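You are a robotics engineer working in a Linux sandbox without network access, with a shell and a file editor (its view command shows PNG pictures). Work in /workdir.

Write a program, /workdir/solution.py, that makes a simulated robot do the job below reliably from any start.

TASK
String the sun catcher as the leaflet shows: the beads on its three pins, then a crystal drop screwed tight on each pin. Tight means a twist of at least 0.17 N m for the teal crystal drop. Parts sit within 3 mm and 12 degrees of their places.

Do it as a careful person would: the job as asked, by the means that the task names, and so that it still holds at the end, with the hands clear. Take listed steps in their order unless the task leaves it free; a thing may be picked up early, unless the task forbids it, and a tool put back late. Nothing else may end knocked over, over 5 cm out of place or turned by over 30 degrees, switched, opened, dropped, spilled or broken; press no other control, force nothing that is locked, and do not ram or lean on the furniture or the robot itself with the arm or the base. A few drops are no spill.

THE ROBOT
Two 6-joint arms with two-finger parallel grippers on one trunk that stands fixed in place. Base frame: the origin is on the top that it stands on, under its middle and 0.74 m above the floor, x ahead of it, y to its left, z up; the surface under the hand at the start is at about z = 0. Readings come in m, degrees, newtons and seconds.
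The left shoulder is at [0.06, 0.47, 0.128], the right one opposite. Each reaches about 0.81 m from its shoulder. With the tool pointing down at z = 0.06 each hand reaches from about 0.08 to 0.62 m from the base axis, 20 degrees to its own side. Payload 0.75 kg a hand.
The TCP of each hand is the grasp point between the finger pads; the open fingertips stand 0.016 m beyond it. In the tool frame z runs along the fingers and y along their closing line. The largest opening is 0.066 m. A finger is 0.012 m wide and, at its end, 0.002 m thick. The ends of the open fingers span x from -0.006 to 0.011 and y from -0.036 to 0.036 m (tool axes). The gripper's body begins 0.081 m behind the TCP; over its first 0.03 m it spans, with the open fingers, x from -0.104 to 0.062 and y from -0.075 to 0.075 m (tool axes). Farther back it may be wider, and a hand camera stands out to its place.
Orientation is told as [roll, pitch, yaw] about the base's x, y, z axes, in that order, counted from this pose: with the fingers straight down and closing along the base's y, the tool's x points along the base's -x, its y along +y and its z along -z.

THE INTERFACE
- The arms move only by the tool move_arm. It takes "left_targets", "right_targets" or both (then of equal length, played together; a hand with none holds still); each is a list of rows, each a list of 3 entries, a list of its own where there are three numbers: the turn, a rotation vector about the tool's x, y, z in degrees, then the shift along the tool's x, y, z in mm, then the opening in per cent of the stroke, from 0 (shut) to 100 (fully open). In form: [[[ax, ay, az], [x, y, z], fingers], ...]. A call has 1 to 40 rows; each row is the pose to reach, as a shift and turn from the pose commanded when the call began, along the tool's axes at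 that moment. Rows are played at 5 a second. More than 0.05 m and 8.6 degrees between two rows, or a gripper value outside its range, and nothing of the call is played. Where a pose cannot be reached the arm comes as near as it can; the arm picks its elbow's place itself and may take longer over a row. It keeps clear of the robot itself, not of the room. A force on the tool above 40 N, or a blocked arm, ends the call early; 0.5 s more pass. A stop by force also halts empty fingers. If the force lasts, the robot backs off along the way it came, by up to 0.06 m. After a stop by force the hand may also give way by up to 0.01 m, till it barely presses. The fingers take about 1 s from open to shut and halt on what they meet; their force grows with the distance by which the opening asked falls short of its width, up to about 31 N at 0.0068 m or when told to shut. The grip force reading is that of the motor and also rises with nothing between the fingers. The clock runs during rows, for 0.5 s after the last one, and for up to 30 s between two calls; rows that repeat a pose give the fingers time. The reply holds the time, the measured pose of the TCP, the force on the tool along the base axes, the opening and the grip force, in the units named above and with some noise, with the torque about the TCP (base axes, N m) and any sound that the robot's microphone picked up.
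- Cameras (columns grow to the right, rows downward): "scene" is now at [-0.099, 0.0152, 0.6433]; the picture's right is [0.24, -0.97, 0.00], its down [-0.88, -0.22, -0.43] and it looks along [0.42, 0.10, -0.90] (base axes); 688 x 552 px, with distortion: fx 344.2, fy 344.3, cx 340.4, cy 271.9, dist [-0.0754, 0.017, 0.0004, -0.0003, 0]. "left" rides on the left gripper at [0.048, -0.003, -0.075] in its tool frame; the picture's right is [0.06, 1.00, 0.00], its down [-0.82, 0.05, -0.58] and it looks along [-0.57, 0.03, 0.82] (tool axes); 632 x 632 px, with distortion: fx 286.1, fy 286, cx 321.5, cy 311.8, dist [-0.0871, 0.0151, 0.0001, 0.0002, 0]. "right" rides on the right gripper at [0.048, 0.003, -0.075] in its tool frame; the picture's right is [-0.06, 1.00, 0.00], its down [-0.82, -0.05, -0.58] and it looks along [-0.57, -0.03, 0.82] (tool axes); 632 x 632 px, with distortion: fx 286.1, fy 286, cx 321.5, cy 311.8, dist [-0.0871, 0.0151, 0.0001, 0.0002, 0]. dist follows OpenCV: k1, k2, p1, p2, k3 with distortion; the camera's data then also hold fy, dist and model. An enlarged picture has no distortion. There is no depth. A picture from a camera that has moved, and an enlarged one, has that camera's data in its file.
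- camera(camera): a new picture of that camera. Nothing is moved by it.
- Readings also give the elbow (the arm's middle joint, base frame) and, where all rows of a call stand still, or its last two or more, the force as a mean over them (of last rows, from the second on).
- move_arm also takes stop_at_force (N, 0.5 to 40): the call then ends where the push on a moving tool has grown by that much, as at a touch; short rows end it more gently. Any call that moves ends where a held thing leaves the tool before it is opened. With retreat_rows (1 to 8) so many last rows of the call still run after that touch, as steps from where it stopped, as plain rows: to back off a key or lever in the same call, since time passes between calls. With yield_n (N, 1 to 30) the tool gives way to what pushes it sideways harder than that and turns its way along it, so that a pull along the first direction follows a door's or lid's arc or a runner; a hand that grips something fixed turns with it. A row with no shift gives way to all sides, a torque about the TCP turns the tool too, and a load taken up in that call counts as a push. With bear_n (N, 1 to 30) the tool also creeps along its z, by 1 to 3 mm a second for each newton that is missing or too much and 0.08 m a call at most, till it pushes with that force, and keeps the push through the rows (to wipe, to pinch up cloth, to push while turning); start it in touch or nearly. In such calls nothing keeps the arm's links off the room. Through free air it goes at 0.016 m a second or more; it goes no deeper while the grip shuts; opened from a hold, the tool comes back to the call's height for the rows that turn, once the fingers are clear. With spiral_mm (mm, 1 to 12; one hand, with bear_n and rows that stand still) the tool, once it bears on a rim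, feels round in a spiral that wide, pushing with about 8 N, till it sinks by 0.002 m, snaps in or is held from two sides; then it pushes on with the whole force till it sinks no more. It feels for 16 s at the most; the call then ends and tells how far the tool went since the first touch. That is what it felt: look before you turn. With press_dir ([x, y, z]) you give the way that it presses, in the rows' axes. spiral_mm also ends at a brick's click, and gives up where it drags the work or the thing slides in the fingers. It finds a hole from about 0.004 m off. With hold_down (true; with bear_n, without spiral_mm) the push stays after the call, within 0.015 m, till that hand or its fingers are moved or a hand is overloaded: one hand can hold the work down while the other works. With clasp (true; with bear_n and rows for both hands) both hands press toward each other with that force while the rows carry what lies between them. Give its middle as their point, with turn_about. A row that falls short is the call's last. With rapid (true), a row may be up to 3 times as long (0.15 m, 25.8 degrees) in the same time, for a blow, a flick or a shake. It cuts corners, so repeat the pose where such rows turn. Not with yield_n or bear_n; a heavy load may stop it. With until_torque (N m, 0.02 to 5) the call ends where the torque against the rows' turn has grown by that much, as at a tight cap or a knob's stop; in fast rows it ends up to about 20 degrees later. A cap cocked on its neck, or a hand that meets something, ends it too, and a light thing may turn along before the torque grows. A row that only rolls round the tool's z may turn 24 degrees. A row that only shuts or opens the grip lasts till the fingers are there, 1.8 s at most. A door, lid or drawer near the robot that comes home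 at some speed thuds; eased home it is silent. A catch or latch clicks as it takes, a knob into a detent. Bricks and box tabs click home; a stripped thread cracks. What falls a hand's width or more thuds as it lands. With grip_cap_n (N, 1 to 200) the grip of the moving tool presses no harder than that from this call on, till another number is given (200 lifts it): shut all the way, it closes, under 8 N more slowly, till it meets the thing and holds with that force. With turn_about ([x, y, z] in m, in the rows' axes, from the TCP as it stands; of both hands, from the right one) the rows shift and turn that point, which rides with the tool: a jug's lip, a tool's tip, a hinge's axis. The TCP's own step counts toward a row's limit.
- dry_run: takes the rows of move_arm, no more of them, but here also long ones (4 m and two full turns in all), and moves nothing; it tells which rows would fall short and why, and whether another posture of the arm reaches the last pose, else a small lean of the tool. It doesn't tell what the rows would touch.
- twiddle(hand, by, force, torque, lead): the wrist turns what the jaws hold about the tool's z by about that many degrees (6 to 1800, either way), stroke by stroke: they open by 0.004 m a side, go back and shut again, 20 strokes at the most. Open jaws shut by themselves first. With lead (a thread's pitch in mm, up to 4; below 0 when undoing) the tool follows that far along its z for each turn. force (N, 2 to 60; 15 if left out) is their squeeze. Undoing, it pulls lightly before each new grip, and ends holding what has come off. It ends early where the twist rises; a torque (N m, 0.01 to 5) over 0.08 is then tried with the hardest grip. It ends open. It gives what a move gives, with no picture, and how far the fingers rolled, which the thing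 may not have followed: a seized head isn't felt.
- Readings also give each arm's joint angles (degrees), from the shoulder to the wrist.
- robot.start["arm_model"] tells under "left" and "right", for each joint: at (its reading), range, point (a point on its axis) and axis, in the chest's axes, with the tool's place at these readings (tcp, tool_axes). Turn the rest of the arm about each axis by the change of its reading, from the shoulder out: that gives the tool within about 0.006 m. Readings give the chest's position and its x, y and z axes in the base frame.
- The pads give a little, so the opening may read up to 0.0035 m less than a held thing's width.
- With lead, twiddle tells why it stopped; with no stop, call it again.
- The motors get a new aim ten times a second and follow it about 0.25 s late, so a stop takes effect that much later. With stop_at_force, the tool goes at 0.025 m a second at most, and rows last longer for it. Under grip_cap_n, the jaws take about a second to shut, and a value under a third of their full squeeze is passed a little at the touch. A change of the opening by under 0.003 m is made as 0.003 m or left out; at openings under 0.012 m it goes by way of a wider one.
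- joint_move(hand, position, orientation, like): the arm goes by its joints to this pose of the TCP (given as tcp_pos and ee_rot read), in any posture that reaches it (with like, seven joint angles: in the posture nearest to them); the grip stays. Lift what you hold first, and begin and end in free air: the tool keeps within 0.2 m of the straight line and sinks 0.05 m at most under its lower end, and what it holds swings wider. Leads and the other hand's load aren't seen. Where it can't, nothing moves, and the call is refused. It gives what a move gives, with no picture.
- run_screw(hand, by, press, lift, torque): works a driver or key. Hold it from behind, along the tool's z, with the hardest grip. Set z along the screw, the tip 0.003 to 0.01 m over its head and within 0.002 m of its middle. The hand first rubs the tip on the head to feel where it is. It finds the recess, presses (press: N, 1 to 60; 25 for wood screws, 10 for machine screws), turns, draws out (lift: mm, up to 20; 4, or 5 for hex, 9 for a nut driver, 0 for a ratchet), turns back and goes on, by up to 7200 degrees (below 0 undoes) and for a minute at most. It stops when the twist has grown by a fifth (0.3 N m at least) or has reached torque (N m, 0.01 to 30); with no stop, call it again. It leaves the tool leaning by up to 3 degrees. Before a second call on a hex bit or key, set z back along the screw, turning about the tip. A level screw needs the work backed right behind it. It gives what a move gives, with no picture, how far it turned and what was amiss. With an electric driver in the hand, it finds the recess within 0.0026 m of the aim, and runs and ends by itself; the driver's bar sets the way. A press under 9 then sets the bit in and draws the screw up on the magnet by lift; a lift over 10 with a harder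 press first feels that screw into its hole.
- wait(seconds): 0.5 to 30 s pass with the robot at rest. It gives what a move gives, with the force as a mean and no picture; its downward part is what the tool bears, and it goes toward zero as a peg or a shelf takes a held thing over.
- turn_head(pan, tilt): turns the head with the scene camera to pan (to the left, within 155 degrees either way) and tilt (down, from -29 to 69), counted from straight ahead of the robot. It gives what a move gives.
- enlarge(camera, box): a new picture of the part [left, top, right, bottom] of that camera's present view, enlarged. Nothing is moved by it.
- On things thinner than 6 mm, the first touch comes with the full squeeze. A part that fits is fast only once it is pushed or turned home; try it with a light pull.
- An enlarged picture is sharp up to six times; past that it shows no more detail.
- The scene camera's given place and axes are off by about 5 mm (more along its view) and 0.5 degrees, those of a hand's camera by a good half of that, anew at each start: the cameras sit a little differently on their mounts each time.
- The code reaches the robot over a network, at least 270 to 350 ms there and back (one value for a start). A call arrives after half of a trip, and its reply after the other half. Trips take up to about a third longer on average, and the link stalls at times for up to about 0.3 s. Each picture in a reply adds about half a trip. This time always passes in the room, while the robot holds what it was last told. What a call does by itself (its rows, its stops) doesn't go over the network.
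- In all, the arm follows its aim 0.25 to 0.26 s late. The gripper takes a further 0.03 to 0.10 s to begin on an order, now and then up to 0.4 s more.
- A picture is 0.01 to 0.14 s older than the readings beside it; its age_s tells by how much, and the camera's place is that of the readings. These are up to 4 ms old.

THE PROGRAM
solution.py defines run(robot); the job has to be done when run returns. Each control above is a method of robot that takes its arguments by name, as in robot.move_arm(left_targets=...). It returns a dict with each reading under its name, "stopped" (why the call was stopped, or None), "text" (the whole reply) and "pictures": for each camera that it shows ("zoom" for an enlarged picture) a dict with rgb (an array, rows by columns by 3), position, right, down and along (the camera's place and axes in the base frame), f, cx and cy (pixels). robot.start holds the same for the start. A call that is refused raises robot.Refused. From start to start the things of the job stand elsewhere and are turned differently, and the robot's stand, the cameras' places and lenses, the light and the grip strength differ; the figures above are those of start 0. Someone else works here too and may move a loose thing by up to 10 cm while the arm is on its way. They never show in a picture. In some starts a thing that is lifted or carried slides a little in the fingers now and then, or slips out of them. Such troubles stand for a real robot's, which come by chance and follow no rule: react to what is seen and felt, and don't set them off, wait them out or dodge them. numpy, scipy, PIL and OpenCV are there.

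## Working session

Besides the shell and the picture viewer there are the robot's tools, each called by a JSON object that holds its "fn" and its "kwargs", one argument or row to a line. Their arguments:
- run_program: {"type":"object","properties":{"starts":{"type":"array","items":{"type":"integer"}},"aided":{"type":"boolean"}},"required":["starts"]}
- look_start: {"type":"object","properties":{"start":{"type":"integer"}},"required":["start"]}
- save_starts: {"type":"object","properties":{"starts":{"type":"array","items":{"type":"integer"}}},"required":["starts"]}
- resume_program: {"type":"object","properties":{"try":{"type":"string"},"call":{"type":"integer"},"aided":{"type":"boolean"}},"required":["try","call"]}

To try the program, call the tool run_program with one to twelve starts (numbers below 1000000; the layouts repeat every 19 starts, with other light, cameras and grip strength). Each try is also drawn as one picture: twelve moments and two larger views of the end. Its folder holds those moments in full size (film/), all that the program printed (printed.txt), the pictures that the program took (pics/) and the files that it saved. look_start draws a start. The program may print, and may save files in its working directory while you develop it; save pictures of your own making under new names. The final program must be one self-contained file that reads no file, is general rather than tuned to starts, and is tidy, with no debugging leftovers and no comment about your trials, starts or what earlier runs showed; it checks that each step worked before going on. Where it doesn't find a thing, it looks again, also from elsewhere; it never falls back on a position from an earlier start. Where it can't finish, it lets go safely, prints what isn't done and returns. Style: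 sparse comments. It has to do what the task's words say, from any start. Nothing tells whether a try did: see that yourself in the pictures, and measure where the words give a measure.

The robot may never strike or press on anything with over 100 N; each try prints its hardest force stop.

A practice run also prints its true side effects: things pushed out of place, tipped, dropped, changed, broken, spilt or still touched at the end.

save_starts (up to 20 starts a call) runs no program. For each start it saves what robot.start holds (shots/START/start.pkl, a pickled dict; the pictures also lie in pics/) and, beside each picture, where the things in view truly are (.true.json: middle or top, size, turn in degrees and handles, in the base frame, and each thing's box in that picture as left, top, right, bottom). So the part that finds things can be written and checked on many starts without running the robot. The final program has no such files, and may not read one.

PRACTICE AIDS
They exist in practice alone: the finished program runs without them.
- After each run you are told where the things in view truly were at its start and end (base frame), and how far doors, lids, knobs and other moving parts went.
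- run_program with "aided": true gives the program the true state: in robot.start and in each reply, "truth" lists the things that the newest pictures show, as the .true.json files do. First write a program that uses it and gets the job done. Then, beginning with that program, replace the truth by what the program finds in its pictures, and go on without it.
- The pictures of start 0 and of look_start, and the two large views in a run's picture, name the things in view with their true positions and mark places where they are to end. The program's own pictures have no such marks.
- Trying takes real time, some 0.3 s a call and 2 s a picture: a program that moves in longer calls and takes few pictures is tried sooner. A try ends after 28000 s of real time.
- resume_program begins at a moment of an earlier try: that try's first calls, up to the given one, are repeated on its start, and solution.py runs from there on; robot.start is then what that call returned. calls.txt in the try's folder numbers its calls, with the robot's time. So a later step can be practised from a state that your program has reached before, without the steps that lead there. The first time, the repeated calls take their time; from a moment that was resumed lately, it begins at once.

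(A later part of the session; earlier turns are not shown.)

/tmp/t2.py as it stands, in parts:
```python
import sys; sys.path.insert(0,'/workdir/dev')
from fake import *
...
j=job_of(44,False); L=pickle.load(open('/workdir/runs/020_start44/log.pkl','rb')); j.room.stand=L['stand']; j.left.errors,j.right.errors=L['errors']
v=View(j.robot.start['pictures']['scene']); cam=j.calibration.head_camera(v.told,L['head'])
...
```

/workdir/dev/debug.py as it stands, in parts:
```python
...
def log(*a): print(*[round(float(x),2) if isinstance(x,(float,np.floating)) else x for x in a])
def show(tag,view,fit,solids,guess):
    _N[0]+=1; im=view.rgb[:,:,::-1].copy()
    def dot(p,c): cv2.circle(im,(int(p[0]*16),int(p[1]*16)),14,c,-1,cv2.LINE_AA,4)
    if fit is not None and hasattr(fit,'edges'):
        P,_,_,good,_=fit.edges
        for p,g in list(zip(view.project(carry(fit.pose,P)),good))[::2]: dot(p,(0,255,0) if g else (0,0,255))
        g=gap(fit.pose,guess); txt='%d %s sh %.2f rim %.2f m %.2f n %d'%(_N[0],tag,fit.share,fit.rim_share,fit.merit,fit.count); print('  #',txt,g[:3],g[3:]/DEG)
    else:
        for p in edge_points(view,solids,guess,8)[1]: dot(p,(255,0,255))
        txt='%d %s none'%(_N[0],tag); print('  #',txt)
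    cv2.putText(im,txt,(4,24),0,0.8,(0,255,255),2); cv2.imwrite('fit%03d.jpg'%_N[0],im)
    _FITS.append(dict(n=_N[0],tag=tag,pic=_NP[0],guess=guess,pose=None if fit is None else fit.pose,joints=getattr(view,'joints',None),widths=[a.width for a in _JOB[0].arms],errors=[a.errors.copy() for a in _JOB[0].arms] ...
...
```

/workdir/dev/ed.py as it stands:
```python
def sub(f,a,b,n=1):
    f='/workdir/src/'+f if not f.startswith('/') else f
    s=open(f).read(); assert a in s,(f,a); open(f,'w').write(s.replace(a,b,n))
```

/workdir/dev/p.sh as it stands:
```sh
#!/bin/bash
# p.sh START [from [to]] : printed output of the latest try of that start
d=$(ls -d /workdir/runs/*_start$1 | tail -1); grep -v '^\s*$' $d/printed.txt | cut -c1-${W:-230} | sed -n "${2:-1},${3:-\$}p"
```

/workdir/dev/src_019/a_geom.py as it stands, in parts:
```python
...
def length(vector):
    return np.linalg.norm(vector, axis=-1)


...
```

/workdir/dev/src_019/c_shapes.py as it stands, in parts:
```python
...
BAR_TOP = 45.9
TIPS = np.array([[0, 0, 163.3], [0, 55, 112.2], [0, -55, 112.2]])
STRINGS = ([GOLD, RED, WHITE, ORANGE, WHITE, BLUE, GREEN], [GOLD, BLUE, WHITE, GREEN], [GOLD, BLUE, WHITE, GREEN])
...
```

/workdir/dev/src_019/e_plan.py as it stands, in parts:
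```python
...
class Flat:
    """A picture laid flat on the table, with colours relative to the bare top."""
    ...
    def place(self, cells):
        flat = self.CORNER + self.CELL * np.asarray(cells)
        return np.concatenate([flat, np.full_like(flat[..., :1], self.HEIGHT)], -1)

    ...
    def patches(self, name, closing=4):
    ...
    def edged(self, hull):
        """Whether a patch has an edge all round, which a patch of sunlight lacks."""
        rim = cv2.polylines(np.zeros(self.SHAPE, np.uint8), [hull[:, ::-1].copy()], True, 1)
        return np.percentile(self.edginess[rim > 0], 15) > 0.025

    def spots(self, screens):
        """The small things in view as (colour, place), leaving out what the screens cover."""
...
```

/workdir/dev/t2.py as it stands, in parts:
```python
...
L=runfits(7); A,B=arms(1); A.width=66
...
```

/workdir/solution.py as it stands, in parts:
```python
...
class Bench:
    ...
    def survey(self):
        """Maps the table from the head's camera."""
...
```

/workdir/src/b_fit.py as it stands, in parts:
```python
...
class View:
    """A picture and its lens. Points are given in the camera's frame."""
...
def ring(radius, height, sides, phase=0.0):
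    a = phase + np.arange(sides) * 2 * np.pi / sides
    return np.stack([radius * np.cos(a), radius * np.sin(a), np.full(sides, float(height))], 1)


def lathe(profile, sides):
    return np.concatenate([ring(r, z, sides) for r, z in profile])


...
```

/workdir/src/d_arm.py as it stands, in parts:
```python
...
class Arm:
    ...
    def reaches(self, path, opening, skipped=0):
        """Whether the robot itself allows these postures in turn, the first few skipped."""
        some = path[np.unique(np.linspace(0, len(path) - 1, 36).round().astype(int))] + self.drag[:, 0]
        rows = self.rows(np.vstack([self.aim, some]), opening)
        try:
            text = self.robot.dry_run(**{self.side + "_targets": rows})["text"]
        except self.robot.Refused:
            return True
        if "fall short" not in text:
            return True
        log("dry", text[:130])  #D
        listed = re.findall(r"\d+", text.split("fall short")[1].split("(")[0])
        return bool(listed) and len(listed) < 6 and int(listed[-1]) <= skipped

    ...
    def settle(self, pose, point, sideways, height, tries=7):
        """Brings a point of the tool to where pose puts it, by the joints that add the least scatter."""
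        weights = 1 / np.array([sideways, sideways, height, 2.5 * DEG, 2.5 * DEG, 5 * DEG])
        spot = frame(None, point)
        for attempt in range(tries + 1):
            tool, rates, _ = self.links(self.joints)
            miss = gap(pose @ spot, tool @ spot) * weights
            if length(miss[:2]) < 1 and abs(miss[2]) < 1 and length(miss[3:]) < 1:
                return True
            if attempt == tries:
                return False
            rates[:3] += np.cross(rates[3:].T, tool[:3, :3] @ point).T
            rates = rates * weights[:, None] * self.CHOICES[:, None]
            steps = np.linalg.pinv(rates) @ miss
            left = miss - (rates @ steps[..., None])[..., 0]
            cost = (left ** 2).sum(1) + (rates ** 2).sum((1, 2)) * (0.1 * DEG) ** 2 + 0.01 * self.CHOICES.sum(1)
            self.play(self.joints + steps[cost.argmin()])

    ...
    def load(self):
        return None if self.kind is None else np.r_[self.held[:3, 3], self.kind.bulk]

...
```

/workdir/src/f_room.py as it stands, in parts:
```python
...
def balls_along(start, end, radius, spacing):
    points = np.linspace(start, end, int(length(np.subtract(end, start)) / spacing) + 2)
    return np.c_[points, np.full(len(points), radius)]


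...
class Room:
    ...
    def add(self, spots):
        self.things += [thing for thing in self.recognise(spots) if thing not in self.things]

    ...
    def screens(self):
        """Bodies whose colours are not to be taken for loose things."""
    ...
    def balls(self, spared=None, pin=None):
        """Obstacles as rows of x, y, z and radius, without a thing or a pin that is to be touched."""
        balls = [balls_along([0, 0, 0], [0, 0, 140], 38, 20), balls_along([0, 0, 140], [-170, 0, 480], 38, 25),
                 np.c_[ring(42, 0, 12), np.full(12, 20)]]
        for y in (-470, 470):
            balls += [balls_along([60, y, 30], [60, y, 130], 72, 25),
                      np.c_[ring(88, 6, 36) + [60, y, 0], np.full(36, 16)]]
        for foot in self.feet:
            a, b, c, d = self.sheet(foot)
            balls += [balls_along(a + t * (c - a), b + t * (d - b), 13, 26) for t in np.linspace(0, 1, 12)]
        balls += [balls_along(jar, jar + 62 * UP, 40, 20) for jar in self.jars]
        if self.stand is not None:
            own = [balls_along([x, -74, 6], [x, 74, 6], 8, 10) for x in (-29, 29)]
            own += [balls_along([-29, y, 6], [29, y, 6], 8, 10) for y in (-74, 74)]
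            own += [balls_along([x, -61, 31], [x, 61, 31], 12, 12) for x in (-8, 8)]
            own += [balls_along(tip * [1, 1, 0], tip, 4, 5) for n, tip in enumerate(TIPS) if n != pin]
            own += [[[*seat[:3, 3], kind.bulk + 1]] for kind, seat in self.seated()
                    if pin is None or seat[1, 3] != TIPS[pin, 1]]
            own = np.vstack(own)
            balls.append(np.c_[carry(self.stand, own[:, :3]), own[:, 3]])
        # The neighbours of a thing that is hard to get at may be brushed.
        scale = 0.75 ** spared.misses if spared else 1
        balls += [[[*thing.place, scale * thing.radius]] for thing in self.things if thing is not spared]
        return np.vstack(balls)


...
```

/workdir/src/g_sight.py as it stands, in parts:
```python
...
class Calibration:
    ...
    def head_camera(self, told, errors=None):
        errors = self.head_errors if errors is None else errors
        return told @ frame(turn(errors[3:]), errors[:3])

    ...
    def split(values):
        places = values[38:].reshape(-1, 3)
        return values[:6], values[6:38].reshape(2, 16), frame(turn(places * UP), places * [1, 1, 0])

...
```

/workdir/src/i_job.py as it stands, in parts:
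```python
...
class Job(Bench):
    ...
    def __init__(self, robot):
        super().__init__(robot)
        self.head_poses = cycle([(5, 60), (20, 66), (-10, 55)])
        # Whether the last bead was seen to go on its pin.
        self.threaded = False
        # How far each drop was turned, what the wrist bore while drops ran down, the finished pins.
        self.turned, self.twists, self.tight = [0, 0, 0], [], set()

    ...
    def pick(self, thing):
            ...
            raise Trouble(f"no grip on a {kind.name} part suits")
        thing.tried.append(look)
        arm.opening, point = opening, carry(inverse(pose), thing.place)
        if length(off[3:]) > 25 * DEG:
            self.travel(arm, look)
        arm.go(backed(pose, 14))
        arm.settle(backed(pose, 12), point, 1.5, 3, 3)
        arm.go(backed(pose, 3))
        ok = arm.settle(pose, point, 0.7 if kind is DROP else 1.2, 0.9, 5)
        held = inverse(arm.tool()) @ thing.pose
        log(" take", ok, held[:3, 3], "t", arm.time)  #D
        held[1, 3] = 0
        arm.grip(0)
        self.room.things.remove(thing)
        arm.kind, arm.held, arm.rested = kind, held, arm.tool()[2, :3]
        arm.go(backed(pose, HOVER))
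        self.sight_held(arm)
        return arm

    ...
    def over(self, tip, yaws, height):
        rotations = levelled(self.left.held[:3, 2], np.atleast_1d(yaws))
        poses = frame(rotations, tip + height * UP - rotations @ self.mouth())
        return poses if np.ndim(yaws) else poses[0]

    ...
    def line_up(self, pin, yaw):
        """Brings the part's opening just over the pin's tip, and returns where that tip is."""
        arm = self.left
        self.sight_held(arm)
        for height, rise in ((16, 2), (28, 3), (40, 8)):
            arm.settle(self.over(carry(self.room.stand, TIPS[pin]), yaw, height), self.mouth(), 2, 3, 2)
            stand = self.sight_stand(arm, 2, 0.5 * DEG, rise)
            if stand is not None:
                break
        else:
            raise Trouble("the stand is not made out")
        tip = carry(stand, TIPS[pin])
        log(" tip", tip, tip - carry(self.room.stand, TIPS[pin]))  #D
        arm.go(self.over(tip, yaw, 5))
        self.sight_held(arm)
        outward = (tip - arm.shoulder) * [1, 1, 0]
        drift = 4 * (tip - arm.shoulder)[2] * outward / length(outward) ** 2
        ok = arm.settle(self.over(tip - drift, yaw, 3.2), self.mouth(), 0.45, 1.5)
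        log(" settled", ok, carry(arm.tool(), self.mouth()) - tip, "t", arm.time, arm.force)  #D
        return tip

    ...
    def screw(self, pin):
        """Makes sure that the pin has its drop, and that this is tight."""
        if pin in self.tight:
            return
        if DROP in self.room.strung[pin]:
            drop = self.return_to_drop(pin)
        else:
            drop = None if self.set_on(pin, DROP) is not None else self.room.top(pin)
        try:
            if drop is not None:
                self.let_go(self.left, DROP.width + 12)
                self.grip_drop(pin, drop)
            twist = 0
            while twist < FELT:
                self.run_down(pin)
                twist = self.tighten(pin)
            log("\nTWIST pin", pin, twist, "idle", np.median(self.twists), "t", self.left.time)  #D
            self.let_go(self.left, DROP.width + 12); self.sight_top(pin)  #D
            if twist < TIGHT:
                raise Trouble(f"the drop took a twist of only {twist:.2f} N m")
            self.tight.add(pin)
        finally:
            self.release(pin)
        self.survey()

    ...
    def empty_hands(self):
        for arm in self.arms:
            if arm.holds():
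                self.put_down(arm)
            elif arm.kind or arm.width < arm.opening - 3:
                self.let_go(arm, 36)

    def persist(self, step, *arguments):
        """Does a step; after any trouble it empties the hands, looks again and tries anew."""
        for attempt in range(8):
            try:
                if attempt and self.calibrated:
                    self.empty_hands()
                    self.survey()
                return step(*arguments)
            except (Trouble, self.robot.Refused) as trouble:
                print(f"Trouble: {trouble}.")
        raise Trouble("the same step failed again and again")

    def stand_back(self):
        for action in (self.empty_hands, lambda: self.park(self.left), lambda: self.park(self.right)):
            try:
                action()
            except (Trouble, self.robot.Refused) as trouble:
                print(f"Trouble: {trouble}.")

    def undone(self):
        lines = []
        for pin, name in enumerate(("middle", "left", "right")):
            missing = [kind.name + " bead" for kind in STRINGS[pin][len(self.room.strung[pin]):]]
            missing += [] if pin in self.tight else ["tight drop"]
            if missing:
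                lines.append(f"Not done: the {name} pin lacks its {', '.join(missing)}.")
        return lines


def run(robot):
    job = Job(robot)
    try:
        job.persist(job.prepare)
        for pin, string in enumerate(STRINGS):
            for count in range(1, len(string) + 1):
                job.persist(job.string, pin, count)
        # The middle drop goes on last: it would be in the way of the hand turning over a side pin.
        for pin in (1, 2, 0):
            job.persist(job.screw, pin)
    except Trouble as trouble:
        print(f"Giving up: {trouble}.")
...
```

View /workdir/view/a.png

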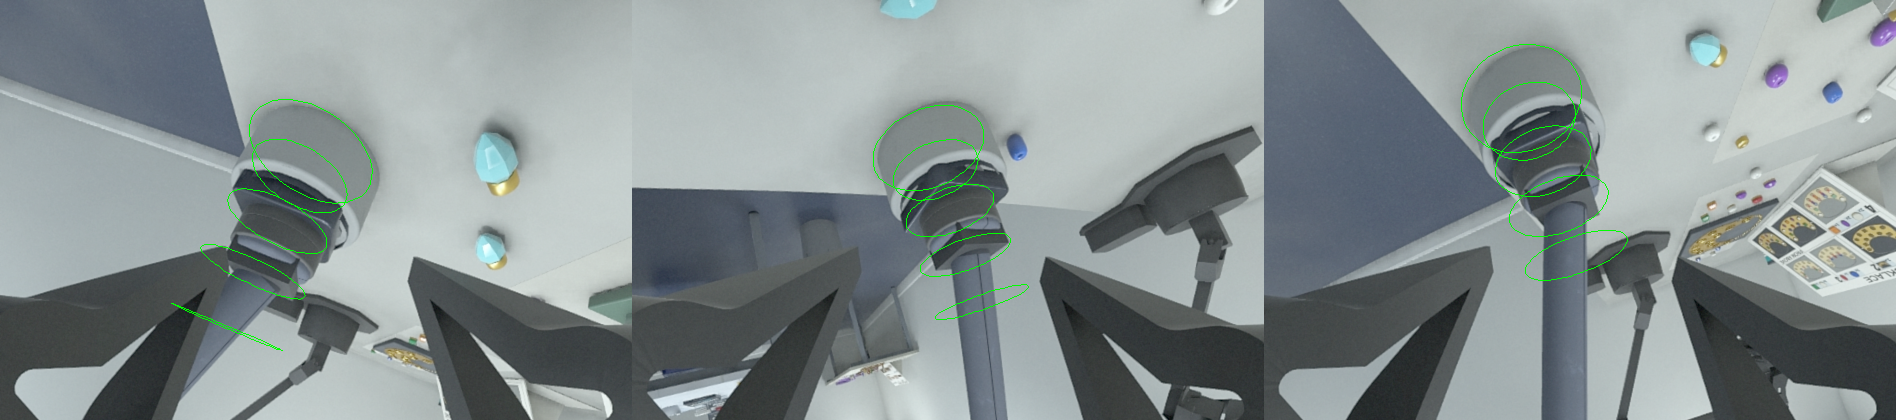

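```bash
cd /workdir && cat > /tmp/e5.py <<'EOF'
import sys; sys.path.insert(0,'/workdir/dev')
from ed import sub
sub('f_room.py','''        balls = [balls_along([0, 0, 0], [0, 0, 140], 38, 20), balls_along([0, 0, 140], [-170, 0, 480], 38, 25),
                 np.c_[ring(42, 0, 12), np.full(12, 20)]]
''','''        balls = [balls_along([0, 0, 40], [0, 0, 90], 38, 15), balls_along([0, 0, 100], [-170, 0, 480], 32, 20),
                 np.c_[lathe([(40, 0), (40, 15), (40, 30), (36, 46)], 16), np.full(64, 15)]]
''')
EOF
python3 /tmp/e5.py; dev/build.sh; sed -n '/^for pl in/,$p' /tmp/t2.py > /tmp/t2b.py; (sed -n '1,4p' /tmp/t2.py; sed 's/for pl in .*/for pl in ([29,-62,10],[31,-68,10],[39,-62,10],[24,-60,10],[60,0,10],[20,60,10]):/' /tmp/t2b.py | head -4) > /tmp/t5.py; cat >> /tmp/t5.py <<'EOF'
import glob,json
from PIL import Image
fs=sorted(glob.glob('/workdir/runs/020_start44/pics/*_scene.json'),key=lambda f:int(f.split('/')[-1].split('_')[0]))
for f in fs[1::4]:
    d=json.load(open(f)); d['rgb']=np.array(Image.open(f[:-5]+'.png').convert('RGB')); v=View(d); fl=Flat(v,j.calibration.head_camera(v.told,L['head']))
    near=[(h,a) for h,a in fl.patches('white') if length(fl.place(h.mean(0))[:2]-[181,-117])<25]
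    c=((np.array([181,-117])-fl.CORNER)/fl.CELL).astype(int); w=(slice(c[0]-6,c[0]+7),slice(c[1]-6,c[1]+7))
    print(f[-14:],[(round(a),fl.edged(h),np.round(cv2.minAreaRect(h)[1],1)) for h,a in near],fl.light[w].max().round(2),[p[:2].round() for n,p in fl.spots(j.room.screens()) if n=='white'])
cv2.imwrite('/workdir/view/a.png',np.hstack([cv2.resize(v.rgb[:,:,::-1],None,fx=1.2,fy=1.2),cv2.resize(cv2.cvtColor(np.clip(128+400*fl.light[c[0]-60:c[0]+60,c[1]-60:c[1]+60],0,255).astype(np.uint8),cv2.COLOR_GRAY2BGR),(662,662))]))
EOF
python3 /tmp/t5.py
```

```text
1863 solution.py
[29, -62, 10] left 0 inf [72. 49. 59. 49. 89. 63.]
[29, -62, 10] right 13 18.99 [ 88.   5. 122.  18.  35. 131.]
[31, -68, 10] left 3 17.84 [ 83.  58.  30.  24. 104.  53.]
[31, -68, 10] right 28 17.79 [ 88.   4. 123.  18.  35. 130.]
[39, -62, 10] left 3 16.17 [ 82.  56.  36.  23. 102.  51.]
[39, -62, 10] right 22 17.84 [ 87.   5. 122.  19.  35. 128.]
[24, -60, 10] left 0 inf [73. 48. 60. 50. 88. 62.]
[24, -60, 10] right 7 21.04 [ 89.   6. 121.  18.  35. 132.]
[60, 0, 10] left 3 20.12 [68. 37. 79. 45. 83. 54.]
[60, 0, 10] right 3 23.02 [72. 37. 79. 37. 82. 57.]
[20, 60, 10] left 5 19.73 [ 82.   2. 132.  54.  26.  99.]
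[20, 60, 10] right 0 inf [76. 48. 61. 42. 86. 65.]
007_scene.json [(200, np.True_, array([12., 12.]))] 0.35 [array([678., 253.]), array([677., 200.]), array([ 444., -212.]), array([ 300., -413.]), array([ 299., -274.]), array([208., 191.]), array([ 183., -115.])]
478_scene.json [(202, np.True_, array([12., 12.]))] 0.36 [array([678., 253.]), array([677., 199.]), array([ 299., -413.]), array([226., 164.]), array([ 183., -115.])]
613_scene.json [(200, np.True_, array([12., 12.]))] 0.36 [array([678., 253.]), array([677., 199.]), array([ 299., -413.]), array([ 183., -115.])]
```

View /workdir/view/a.png

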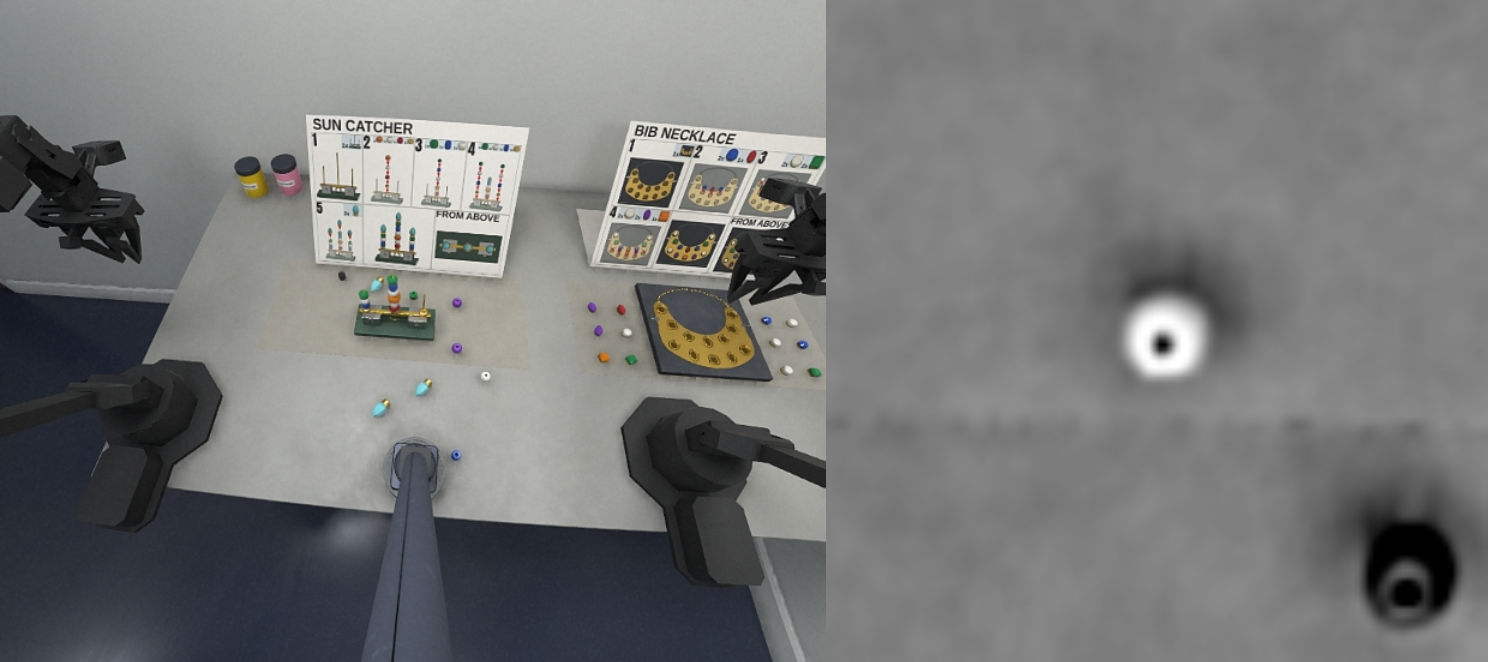

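```bash
cd /workdir && cat > /tmp/e6.py <<'EOF'
import sys; sys.path.insert(0,'/workdir/dev')
from ed import sub
sub('f_room.py','''        # The neighbours of a thing that is hard to get at may be brushed.
        scale = 0.75 ** spared.misses if spared else 1
        balls += [[[*thing.place, scale * thing.radius]] for thing in self.things if thing is not spared]
        return np.vstack(balls)
''','''        # Round a thing that is hard to get at, the margins shrink and its neighbours may be brushed.
        misses = spared.misses if spared else 0
        balls += [[[*thing.place, 0.82 ** misses * thing.radius]] for thing in self.things if thing is not spared]
        return np.vstack(balls) - [0, 0, 0, 1.2 * misses]
''')
sub('i_job.py','''        ok = arm.settle(pose, point,''','''        arm.settle(pose, point,''')
sub('i_job.py','log(" take", ok, held','log(" take", held')
sub('i_job.py','        ok = arm.settle(self.over(tip - drift','        arm.settle(self.over(tip - drift')
sub('i_job.py','log(" settled", ok, carry','log(" settled", carry')
sub('d_arm.py','''        for attempt in range(tries + 1):
''','''        for _ in range(tries):
''')
sub('d_arm.py','''                return True
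            if attempt == tries:
                return False
''','''                return
''')
sub('i_job.py','''        self.threaded = False
''','''        self.threaded = False
        self.troubled = False
''')
s=open('/workdir/src/i_job.py').read()
s=s[:s.index('    def persist(self')]+'''    def persist(self, step, *arguments):
        """Does a step and tells whether it worked; after any trouble it empties the hands, looks and tries anew."""
        for _ in range(8):
            try:
                if self.troubled and self.calibrated:
                    self.empty_hands()
                    self.survey()
                step(*arguments)
                self.troubled = False
                return True
            except Exception as trouble:
                self.troubled = True
                print(f"Trouble: {trouble}.")
                trace(trouble)  #D
        return False

    def stand_back(self):
        for action in (self.empty_hands, partial(self.park, self.left), partial(self.park, self.right)):
            try:
                action()
            except Exception as trouble:
                print(f"Trouble: {trouble}.")
                trace(trouble)  #D

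    def undone(self):
        lines = []
        for pin, name in enumerate(PIN_NAMES):
            missing = [kind.name + " bead" for kind in STRINGS[pin][len(self.room.strung[pin]):]]
            missing += [] if pin in self.tight else ["tight drop"]
            if missing:
                lines.append(f"Not done: the {name} pin lacks its {', '.join(missing)}.")
        return lines


def run(robot):
    job = Job(robot)
    beads = [(pin, n + 1) for pin, string in enumerate(STRINGS) for n in range(len(string))]
    if job.persist(job.prepare) and all(job.persist(job.string, pin, count) for pin, count in beads):
        # The middle drop goes on last: it would be in the way of the hand turning over a side pin.
        for pin in (1, 2, 0):
            job.persist(job.screw, pin)
    job.stand_back()
    print("\\n".join(job.undone()) or "The sun catcher is strung and its drops are tight.")
'''
open('/workdir/src/i_job.py','w').write(s)
sub('c_shapes.py','''TIPS = np''','''PIN_NAMES = ("middle", "left", "right")
TIPS = np''')
sub('i_job.py','''            self.tight.add(pin)
''','''            print(f"The {PIN_NAMES[pin]} drop took a twist of {twist:.2f} N m.")
            self.tight.add(pin)
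''')
sub('/workdir/dev/debug.py','def show(','''def trace(e):
    import traceback
    if not isinstance(e,Trouble): print(traceback.format_exc()[-1200:])
def show(''')
EOF
python3 /tmp/e6.py; grep -n "settle(" src/*.py | grep -v "^src/d_arm" | grep -E "if |= |return" ; dev/build.sh; python3 -m pyflakes solution.py 2>&1 | head
```

```text
src/i_job.py:129:        arm.settle(pose, point, 0.7 if kind is DROP else 1.2, 0.9, 5)
1867 solution.py
python3.13: No module named pyflakes
```

{"fn": "run_program", "kwargs": {
  "starts": [63,73,75,43,51]
}}

```text
start 63: the program ran to its end; ended at 1680 s after 1104 calls; force stops 0; side effects: none; picture: runs/025_start63/film.png
truly, at the start (base frame, m): gold spacer bead middle [0.193, 0.111, 0.005], turned -172.0 degrees; blue barrel bead middle [0.365, -0.026, 0.01], turned -161.0 degrees; white pearl bead middle [0.442, -0.216, 0.008], turned -28.0 degrees; green faceted bead middle [0.401, 0.294, 0.008], turned 171.0 degrees; gold spacer bead middle [0.237, -0.171, 0.005], turned -51.0 degrees; red round bead middle [0.3, 0.217, 0.009], turned -24.0 degrees; white pearl bead middle [0.181, -0.121, 0.008], turned 170.0 degrees; orange faceted bead middle [0.086, 0.167, 0.01], turned 41.0 degrees; white pearl bead middle [0.203, 0.184, 0.008], turned 134.0 degrees; blue barrel bead middle [0.031, -0.068, 0.01], turned 51.0 degrees; green faceted bead middle [0.354, 0.028, 0.008], turned 162.0 degrees; gold spacer bead middle [0.153, 0.231, 0.005], turned -165.0 degrees; blue barrel bead middle [0.332, -0.126, 0.01], turned -76.0 degrees; white pearl bead middle [0.297, -0.278, 0.008], turned -76.0 degrees; green faceted bead middle [0.281, 0.305, 0.008], turned 7.0 degrees; teal crystal drop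 middle [0.147, -0.004, 0.01], turned -40.0 degrees
truly, at the end (base frame, m): gold spacer bead middle [0.292, 0.116, 0.051], turned -47.0 degrees; blue barrel bead middle [0.289, 0.061, 0.132], turned 178.0 degrees; white pearl bead middle [0.291, 0.116, 0.083], turned 135.0 degrees; green faceted bead middle [0.291, 0.116, 0.098], turned 122.0 degrees; gold spacer bead middle [0.286, 0.007, 0.051], turned -2.0 degrees; red round bead middle [0.288, 0.062, 0.064], turned -58.0 degrees; white pearl bead middle [0.288, 0.06, 0.114], turned 178.0 degrees; orange faceted bead middle [0.289, 0.06, 0.097], turned 65.0 degrees; white pearl bead middle [0.288, 0.061, 0.08], turned 151.0 degrees; blue barrel bead middle [0.292, 0.116, 0.066], turned 159.0 degrees; green faceted bead middle [0.286, 0.005, 0.098], turned 163.0 degrees; gold spacer bead middle [0.289, 0.061, 0.051], turned 164.0 degrees; blue barrel bead middle [0.286, 0.005, 0.066], turned -40.0 degrees; white pearl bead middle [0.286, 0.005, 0.083], turned 31.0 degrees; green faceted bead middle [0.289, 0.061, 0.149], turned -30.0 degrees; teal crystal drop middle [0.288, 0.061, 0.175], turned 100.0 degrees

start 73: the program ran to its end; ended at 1673 s after 1071 calls; force stops 0; side effects: none; picture: runs/025_start73/film.png
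truly, at the start (base frame, m): gold spacer bead middle [0.494, 0.315, 0.005], turned -99.0 degrees; blue barrel bead middle [0.129, 0.366, 0.01], turned -119.0 degrees; white pearl bead middle [0.239, -0.193, 0.008], turned 17.0 degrees; green faceted bead middle [0.285, 0.225, 0.008], turned -8.0 degrees; gold spacer bead middle [0.11, -0.01, 0.005], turned 5.0 degrees; red round bead middle [0.255, 0.397, 0.009], turned 16.0 degrees; white pearl bead middle [0.04, -0.159, 0.008], turned 119.0 degrees; orange faceted bead middle [0.156, 0.266, 0.01], turned -109.0 degrees; white pearl bead middle [0.282, 0.184, 0.008], turned -35.0 degrees; blue barrel bead middle [0.33, 0.094, 0.01], turned -92.0 degrees; green faceted bead middle [0.095, 0.061, 0.008], turned -22.0 degrees; gold spacer bead middle [0.37, 0.371, 0.005], turned 106.0 degrees; blue barrel bead middle [0.123, 0.132, 0.01], turned 26.0 degrees; white pearl bead middle [0.345, -0.074, 0.008], turned 90.0 degrees; green faceted bead middle [0.266, 0.295, 0.008], turned -10.0 degrees; teal crystal drop middle [0.278, -0.239, 0.01], turned 42.0 degrees
truly, at the end (base frame, m): gold spacer bead middle [0.235, 0.006, 0.051], turned 93.0 degrees; blue barrel bead middle [0.235, 0.06, 0.132], turned -139.0 degrees; white pearl bead middle [0.235, 0.006, 0.083], turned 66.0 degrees; green faceted bead middle [0.236, 0.115, 0.098], turned 2.0 degrees; gold spacer bead middle [0.236, 0.115, 0.051], turned 92.0 degrees; red round bead middle [0.235, 0.06, 0.064], turned -18.0 degrees; white pearl bead middle [0.235, 0.116, 0.083], turned -140.0 degrees; orange faceted bead middle [0.235, 0.06, 0.097], turned -123.0 degrees; white pearl bead middle [0.235, 0.06, 0.08], turned -26.0 degrees; blue barrel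 bead middle [0.234, 0.005, 0.066], turned -111.0 degrees; green faceted bead middle [0.235, 0.004, 0.098], turned 19.0 degrees; gold spacer bead middle [0.235, 0.06, 0.051], turned 57.0 degrees; blue barrel bead middle [0.235, 0.115, 0.066], turned 37.0 degrees; white pearl bead middle [0.235, 0.06, 0.114], turned 83.0 degrees; green faceted bead middle [0.235, 0.061, 0.149], turned -38.0 degrees; teal crystal drop middle [0.234, 0.06, 0.175], turned 121.0 degrees

start 75: the program ran to its end; ended at 1478 s after 980 calls; force stops 0; side effects: none; picture: runs/025_start75/film.png
truly, at the start (base frame, m): gold spacer bead middle [0.08, 0.242, 0.005], turned -169.0 degrees; blue barrel bead middle [0.296, 0.302, 0.01], turned 51.0 degrees; white pearl bead middle [0.269, -0.132, 0.008], turned -92.0 degrees; green faceted bead middle [0.237, 0.294, 0.008], turned -61.0 degrees; gold spacer bead middle [0.151, -0.159, 0.005], turned -39.0 degrees; red round bead middle [0.397, 0.427, 0.009], turned 106.0 degrees; white pearl bead middle [0.388, -0.082, 0.008], turned 164.0 degrees; orange faceted bead middle [0.311, 0.382, 0.01], turned -144.0 degrees; white pearl bead middle [0.281, -0.015, 0.008], turned 127.0 degrees; blue barrel bead middle [0.381, 0.207, 0.01], turned -95.0 degrees; green faceted bead middle [0.163, 0.25, 0.008], turned 113.0 degrees; gold spacer bead middle [0.161, 0.344, 0.005], turned -93.0 degrees; blue barrel bead middle [0.167, 0.151, 0.01], turned -32.0 degrees; white pearl bead middle [0.107, 0.156, 0.008], turned 100.0 degrees; green faceted bead middle [0.077, 0.326, 0.008], turned -88.0 degrees; teal crystal drop middle [0.425, -0.029, 0.01], turned 38.0 degrees
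truly, at the end (base frame, m): gold spacer bead middle [0.288, 0.216, 0.051], turned -21.0 degrees; blue barrel bead middle [0.286, 0.16, 0.132], turned 33.0 degrees; white pearl bead middle [0.284, 0.106, 0.083], turned -31.0 degrees; green faceted bead middle [0.289, 0.215, 0.098], turned 7.0 degrees; gold spacer bead middle [0.283, 0.106, 0.051], turned 6.0 degrees; red round bead middle [0.286, 0.161, 0.064], turned 65.0 degrees; white pearl bead middle [0.289, 0.216, 0.083], turned -134.0 degrees; orange faceted bead middle [0.286, 0.16, 0.097], turned 168.0 degrees; white pearl bead middle [0.286, 0.161, 0.114], turned 140.0 degrees; blue barrel bead middle [0.284, 0.107, 0.066], turned -172.0 degrees; green faceted bead middle [0.286, 0.16, 0.149], turned 126.0 degrees; gold spacer bead middle [0.286, 0.161, 0.051], turned -72.0 degrees; blue barrel bead middle [0.289, 0.216, 0.066], turned -15.0 degrees; white pearl bead middle [0.286, 0.16, 0.08], turned 134.0 degrees; green faceted bead middle [0.284, 0.106, 0.098], turned -77.0 degrees; teal crystal drop middle [0.285, 0.161, 0.175], turned -129.0 degrees

start 43: the program ran to its end; ended at 1531 s after 1007 calls; force stops 0; side effects: none; picture: runs/025_start43/film.png
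truly, at the start (base frame, m): gold spacer bead middle [0.23, 0.27, 0.005], turned 50.0 degrees; blue barrel bead middle [0.202, 0.317, 0.01], turned 89.0 degrees; white pearl bead middle [0.194, 0.071, 0.008], turned 25.0 degrees; green faceted bead middle [0.268, 0.441, 0.008], turned 43.0 degrees; gold spacer bead middle [0.265, -0.169, 0.005], turned -103.0 degrees; red round bead middle [0.361, 0.115, 0.009], turned -157.0 degrees; white pearl bead middle [0.067, 0.108, 0.008], turned -25.0 degrees; orange faceted bead middle [0.298, 0.392, 0.01], turned 40.0 degrees; white pearl bead middle [0.297, 0.041, 0.008], turned 145.0 degrees; blue barrel bead middle [0.155, 0.165, 0.01], turned -17.0 degrees; green faceted bead middle [0.26, 0.345, 0.008], turned -17.0 degrees; gold spacer bead middle [0.163, 0.403, 0.005], turned -145.0 degrees; blue barrel bead middle [0.415, -0.083, 0.01], turned -39.0 degrees; white pearl bead middle [0.432, 0.277, 0.008], turned -83.0 degrees; green faceted bead middle [0.205, 0.203, 0.008], turned -110.0 degrees; teal crystal drop middle [0.341, -0.053, 0.01], turned -84.0 degrees
truly, at the end (base frame, m): gold spacer bead middle [0.285, 0.16, 0.051], turned 82.0 degrees; blue barrel bead middle [0.284, 0.16, 0.132], turned 101.0 degrees; white pearl bead middle [0.284, 0.16, 0.114], turned 33.0 degrees; green faceted bead middle [0.283, 0.105, 0.098], turned -4.0 degrees; gold spacer bead middle [0.284, 0.105, 0.051], turned -53.0 degrees; red round bead middle [0.284, 0.16, 0.064], turned 170.0 degrees; white pearl bead middle [0.285, 0.16, 0.08], turned -26.0 degrees; orange faceted bead middle [0.285, 0.159, 0.097], turned 7.0 degrees; white pearl bead middle [0.283, 0.105, 0.083], turned 123.0 degrees; blue barrel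 bead middle [0.284, 0.214, 0.066], turned 30.0 degrees; green faceted bead middle [0.285, 0.161, 0.149], turned -54.0 degrees; gold spacer bead middle [0.286, 0.215, 0.051], turned -16.0 degrees; blue barrel bead middle [0.282, 0.105, 0.066], turned -13.0 degrees; white pearl bead middle [0.284, 0.215, 0.083], turned -149.0 degrees; green faceted bead middle [0.285, 0.215, 0.098], turned -74.0 degrees; teal crystal drop middle [0.284, 0.16, 0.175], turned 10.0 degrees

start 51: the program ran to its end; ended at 2043 s after 1385 calls; force stops 0; side effects: none; picture: runs/025_start51/film.png
truly, at the start (base frame, m): gold spacer bead middle [0.493, 0.362, 0.005], turned -50.0 degrees; blue barrel bead middle [0.202, 0.154, 0.01], turned -165.0 degrees; white pearl bead middle [0.076, -0.026, 0.008], turned 14.0 degrees; green faceted bead middle [0.124, -0.061, 0.008], turned 101.0 degrees; gold spacer bead middle [0.19, 0.115, 0.005], turned -1.0 degrees; red round bead middle [0.211, -0.019, 0.009], turned -55.0 degrees; white pearl bead middle [0.135, -0.16, 0.008], turned 65.0 degrees; orange faceted bead middle [0.447, 0.289, 0.01], turned 5.0 degrees; white pearl bead middle [0.411, 0.015, 0.008], turned -7.0 degrees; blue barrel bead middle [0.151, -0.01, 0.01], turned 93.0 degrees; green faceted bead middle [0.109, 0.119, 0.008], turned 134.0 degrees; gold spacer bead middle [0.252, 0.388, 0.005], turned -159.0 degrees; blue barrel bead middle [0.157, -0.114, 0.01], turned 120.0 degrees; white pearl bead middle [0.213, -0.122, 0.008], turned 156.0 degrees; green faceted bead middle [0.242, 0.285, 0.008], turned -45.0 degrees; teal crystal drop middle [0.047, -0.073, 0.01], turned 20.0 degrees
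truly, at the end (base frame, m): gold spacer bead middle [0.289, 0.007, 0.051], turned 144.0 degrees; blue barrel bead middle [0.294, 0.062, 0.132], turned -160.0 degrees; white pearl bead middle [0.293, 0.061, 0.08], turned 148.0 degrees; green faceted bead middle [0.289, 0.007, 0.098], turned 49.0 degrees; gold spacer bead middle [0.299, 0.116, 0.051], turned 133.0 degrees; red round bead middle [0.293, 0.061, 0.064], turned -66.0 degrees; white pearl bead middle [0.288, 0.008, 0.083], turned 112.0 degrees; orange faceted bead middle [0.294, 0.062, 0.097], turned 31.0 degrees; white pearl bead middle [0.294, 0.062, 0.114], turned 59.0 degrees; blue barrel bead middle [0.299, 0.117, 0.066], turned 103.0 degrees; green faceted bead middle [0.298, 0.116, 0.098], turned 157.0 degrees; gold spacer bead middle [0.293, 0.063, 0.051], turned 172.0 degrees; blue barrel bead middle [0.289, 0.007, 0.066], turned 177.0 degrees; white pearl bead middle [0.298, 0.116, 0.083], turned 129.0 degrees; green faceted bead middle [0.294, 0.062, 0.149], turned -70.0 degrees; teal crystal drop middle [0.293, 0.062, 0.175], turned 96.0 degrees
```

```bash
cd /workdir; cp -r src dev/src_025; for s in 63 73 75 43 51; do echo "== $s"; dev/p.sh $s | grep -B1 -E "TWIST" | grep -v "^--" | cut -c1-100 | tr '\n' '|'; echo; dev/p.sh $s | grep -E "Trouble|Not done|strung and|Traceback|stand change" | cut -c1-150 | tail -9; done
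```

```text
== 63
0.18 0.17 0.23 0.22 0.27 0.28 0.35 |TWIST pin 1 0.3 idle 0.08 t 1127.8|0.19 0.21 0.26 0.31 0.31 |TWIST pin 2 0.29 idle 0.08 t 1397.3|0.32 0.30 0.36 |TWIST pin 0 0.33 idle 0.08 t 1667.3|
stand change [-0.1 -0.1  0.1] [-0.   0.2 -0. ]
Trouble: a red part is not where it was seen.
stand change [-0.2 -0.   0.1] [-0.   0.2 -0. ]
stand change [3.2 1.  0.2] [-0.   0.1 -2.6]
stand change [-0.4 -0.2 -0. ] [ 0.  -0.  -0.2]
stand change [-0.3 -0.2 -0. ] [ 0.  -0.  -0.3]
The sun catcher is strung and its drops are tight.
== 73
0.32 0.27 0.33 |TWIST pin 1 0.3 idle 0.07 t 1153.3|0.30 0.32 0.29 |TWIST pin 2 0.3 idle 0.07 t 1391.6|0.25 0.28 0.28 |TWIST pin 0 0.27 idle 0.07 t 1660.9|
stand change [-0.  -0.1  0. ] [-0.  0. -0.]
Trouble: a red part is not where it was seen.
stand change [-0.1 -0.1  0.1] [-0.  0. -0.]
stand change [-0.  -0.1  0.2] [-0.   0.1  0. ]
stand change [-0.8  0.1  0.2] [-0.   0.1 -0.5]
stand change [-0.7  0.1  0.2] [-0.   0.  -0.5]
The sun catcher is strung and its drops are tight.
== 75
0.23 0.24 0.27 0.28 |TWIST pin 1 0.26 idle 0.08 t 925.6|0.15 0.19 0.23 0.21 0.28 0.29 0.32 |TWIST pin 2 0.29 idle 0.08 t 1159.1|0.30 0.32 0.33 |TWIST pin 0 0.32 idle 0.08 t 1465.3|
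stand change [-0.1 -0.1  0.1] [-0.   0.1 -0. ]
Trouble: a gold part is not where it was seen.
stand change [-0.1 -0.1  0.1] [-0.1  0.1 -0. ]
stand change [ 1.7  0.7 -0.3] [-0.1  0.2 -1.2]
stand change [-1.   0.3 -0.4] [-0.  -0.  -1.2]
stand change [ 0.3  0.1 -0.1] [-0.  -0.  -0.2]
The sun catcher is strung and its drops are tight.
== 43
0.21 0.24 0.32 0.29 |TWIST pin 1 0.28 idle 0.09 t 931.7|0.18 0.22 0.26 0.21 0.29 0.30 |TWIST pin 2 0.27 idle 0.09 t 1191.1|0.31 0.34 0.32 |TWIST pin 0 0.32 idle 0.08 t 1518.0|
stand change [-0.2 -0.1  0.2] [-0.1  0.1 -0.1]
stand change [ 0.2  0.1 -0.1] [-0.1  0.1 -0.3]
stand change [-0.5  0.3 -0.3] [-0.1  0.1 -0.9]
stand change [-0.3 -0.1 -0.1] [ 0.  -0.  -0.1]
The sun catcher is strung and its drops are tight.
== 51
0.18 0.19 0.26 0.24 0.26 0.27 0.34 |TWIST pin 1 0.29 idle 0.07 t 1179.8|0.28 0.27 0.31 |TWIST pin 2 0.29 idle 0.07 t 1564.7|0.31 0.32 0.39 |TWIST pin 0 0.34 idle 0.07 t 2030.9|
stand change [-0.  -0.   0.2] [-0.  0. -0.]
stand change [ 7.9  2.3 -0.4] [ 0.   0.  -5.9]
Trouble: the teal part does not come to sit well in the hand.
stand change [ 0.1  0.  -0.2] [0. 0. 0.]
stand change [ 0.1 -0.3 -0. ] [ 0.  -0.   0.3]
Trouble: the teal part does not come to sit well in the hand.
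stand change [ 0.1 -0.3 -0. ] [-0.  -0.   0.3]
stand change [ 0.4 -0.4 -0.1] [ 0.  -0.   0.3]
The sun catcher is strung and its drops are tight.
```

View /workdir/runs/025_start51/film.png

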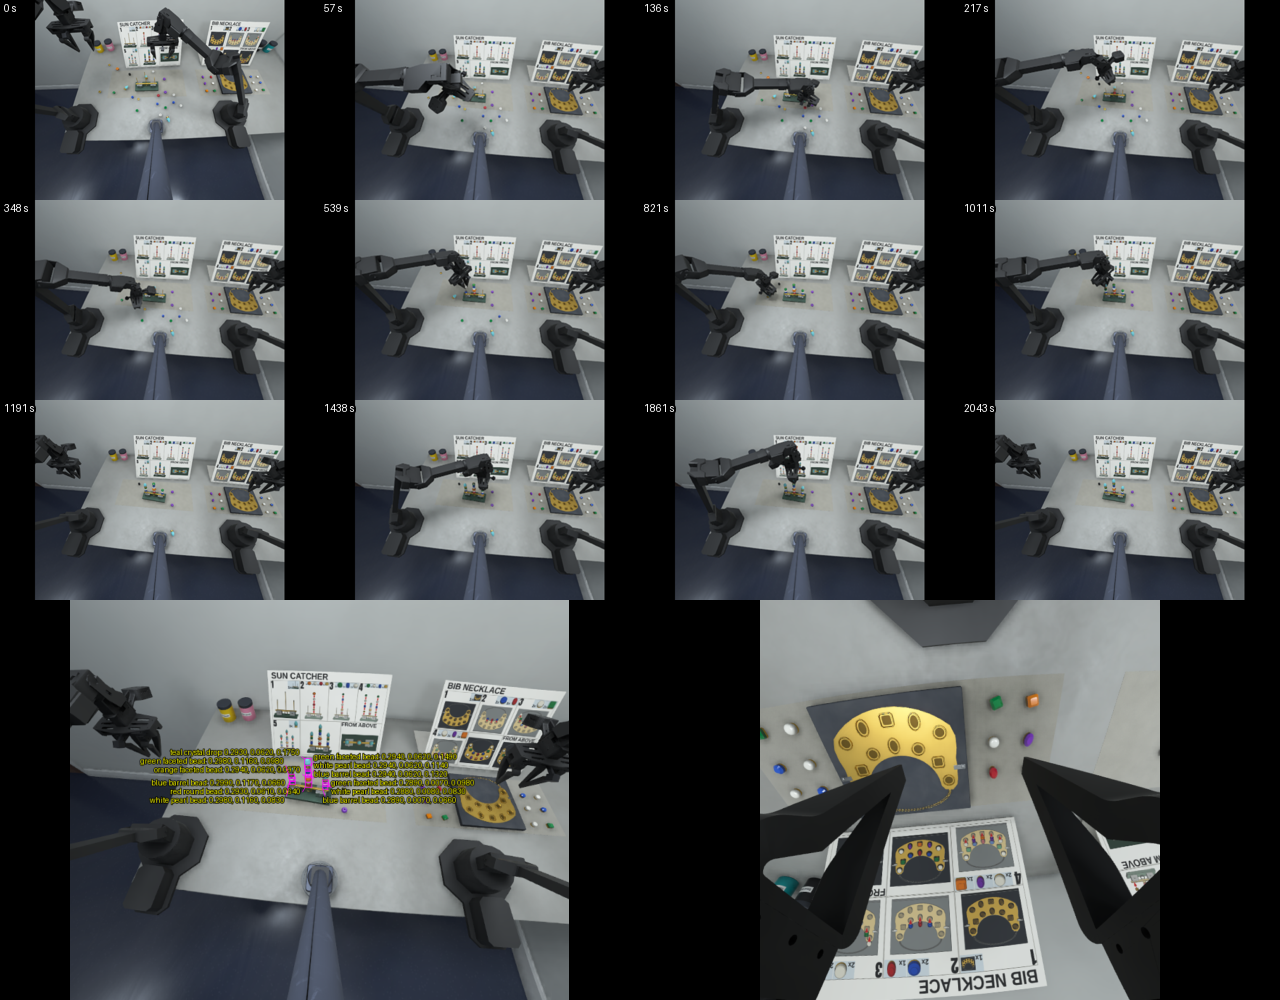

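```bash
cd /workdir && dev/p.sh 51 | awk '/TWIST/{n++} n<1' | grep -E "^ top|^[0-9]+:|^[-0-9]\.[0-9][0-9] |roll stop" | tail -24 | sed -e 's/  *# [0-9]* top teal.*//' | tr '\n' '|' | cut -c1-1100; echo; echo; dev/p.sh 51 | awk '/TWIST/{n++} n==1' | grep -E "^plan|^put|^ held|^ at|^ down|Trouble" | sed -e 's/ t [0-9.]*$//' | cut -c1-130 | head -56
```

```text
 top [ 0.7 -0.1  0.7] 44.69| top [-0.4 -0.9  0.7] 44.69| top [ 0.2 -1.   0. ] 13.95| top [ 0.4  0.5 -0.3] 44.68| top [-1.  -0.5  0.4] 44.68| top [-0.3  0.9 -0.1] 44.66| top [-0.   1.1 -0.1] 40.73|274:0.07| top [ 0.2 -0.8  2.9] 1.84|583:0.05| top [ 0.  -0.6  2.2] 8.26|892:0.04| top [-0.  -0.6  2. ] 15.55|1202:0.04| top [ 2.5 -0.2  1.3] 23.07|1511:0.06| top [5.6 0.1 0.8] 28.7|1820:0.07| top [9.9 0.9 0.5] 35.02|1872:0.07 1894:0.06 1916:0.05 1938:0.07 1960:0.06 1982:0.10 2004:0.06 2026:0.08 2048:0.10 2070:0.05 2092:0.03 2114:0.07| top [13.3  1.4  0.2] 11.04|2136:0.12 2158:0.14 2180:0.19| top [13.6  1.2  0.2] 35.85|0.18 0.19 0.26 0.24 0.26 0.27 0.34 |


plan teal [368.8  69.    8. ] left 3.17 36.0 [52.9 34.1 72.1 -3.  73.4 23.8]
 at [361.6  65.2  10.7] dz 0.7 tilt 89.72
plan teal [361.6  65.2  10.7] left 25.46 36.0 [48.9 36.3 69.7  7.  76.4 73.9]
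 at [361.7  64.5  10.4] dz 0.38 tilt 89.43
plan teal [361.7  64.5  10.4] left 25.06 36.0 [49.  36.5 69.5  7.  76.4 73.9]
 held [ 2.3  0.1 11. ] [-56.3   0.1] width 18.6
put teal False [310. 210.  10.] 1.57 [ 39.5  11.5 110.5   8.4  61.5  64.7]
 held [ 2.3  0.1 11. ] [-56.3   0.1] width 18.6
 down [314.6 208.4  10.6] [ 4.5 -1.5  0.6] 89.83 [ 1.8 -1.7 -0.5]
plan teal [314.6 208.4  10.6] left 17.21 36.0 [24.6 26.6 97.7 30.2 84.  43.9]
 at [315.8 206.6  11. ] dz 1.3 tilt 89.69
plan teal [315.8 206.6  11. ] left 16.91 36.0 [24.8 26.8 97.2 30.2 84.2 44.2]
 held [ 1.5  0.  11.7] [-42.1   0. ] width 18.6
put teal True [310. 210.  10.] 1.34 [  23.1   27.5   96.6   32.8   88.9 -137.3]
 held [ 1.5  0.  11.7] [-42.1   0. ] width 18.6
 down [309.2 209.7  18.8] [-0.9 -0.3  0.3] 0.19 [-1.8  1.4 -0.2]
plan teal [309.2 209.7  18.8] left 0.29 36.0 [  46.8    8.4  112.9   -3.    58.2 -102.3]
 at [311.8 209.9  19.1] dz 0.56 tilt 0.3
plan teal [311.8 209.9  19.1] left 0.0 36.0 [  46.4    8.7  112.5   -3.    58.3 -102.6]
 held [-2.8  0.1  7.7] [-0.5 -0.2] width 18.6
put teal True [310. 210.  10.] 0.37 [  45.9    8.8  112.3   -2.5   58.7 -103.4]
 held [-2.8  0.1  7.6] [-0.5 -0.2] width 18.6
 down [311.1 210.1  18.7] [1.1 0.1 0.2] 0.48 [-0.8  0.2  2.8]
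plan teal [311.1 210.1  18.7] left 0.01 36.0 [  46.5    8.6  112.6   -3.    58.2 -102.5]
 at [314.1 210.2  19. ] dz 0.36 tilt 0.3
plan teal [314.1 210.2  19. ] left 0.0 36.0 [  46.1    8.9  112.1   -3.    58.4 -102.9]
 held [-3.   0.1  7.8] [-0.3  0.9] width 18.6
put teal True [310. 210.  10.] 0.37 [  45.8    8.   113.4   -2.5   57.3 -103.5]
 held [-3.   0.1  7.8] [-0.3  0.9] width 18.6
 down [311.5 208.1  18.9] [ 1.5 -1.9  0.4] 0.54 [ 1.9 -0.8  0.2]
plan teal [311.5 208.1  18.9] left 0.01 36.0 [  46.7    8.9  112.2   -3.    58.4 -102.4]
 at [314.5 208.4  19. ] dz 0.47 tilt 0.3
plan teal [314.5 208.4  19. ] left 0.0 36.0 [  46.3    9.2  111.8   -3.    58.5 -102.7]
 held [-3.2  0.1  7.9] [-0.5 -0.3] width 18.6
put teal True [310. 210.  10.] 0.37 [  45.9    8.8  112.2   -2.6   58.8 -103.4]
 held [-3.2  0.1  7.9] [-0.5 -0.3] width 18.6
 down [311.  209.6  18.4] [ 0.9 -0.4 -0.1] 0.43 [0.1 0.4 3.2]
Trouble: the teal part does not come to sit well in the hand.
plan teal [323.4 215.5   8. ] left 0.1 36.0 [ 44.5   9.4 111.5  -3.   58.6 -14.5]
 at [313.3 209.9  18.9] dz 0.39 tilt 0.23
plan teal [313.3 209.9  18.9] left 0.01 36.0 [ 46.3   8.9 112.2  -3.   58.4 -12.8]
 held [0.5 0.  7.6] [ 0.1 -0.8] width 18.6
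 held [0.5 0.  7.7] [-0.1 -0.8] width 18.6
 held [0.5 0.  7.7] [-0.1 -0.8] width 18.6
 held [0.6 0.  7.7] [ 0.8 -0.7] width 18.6
```

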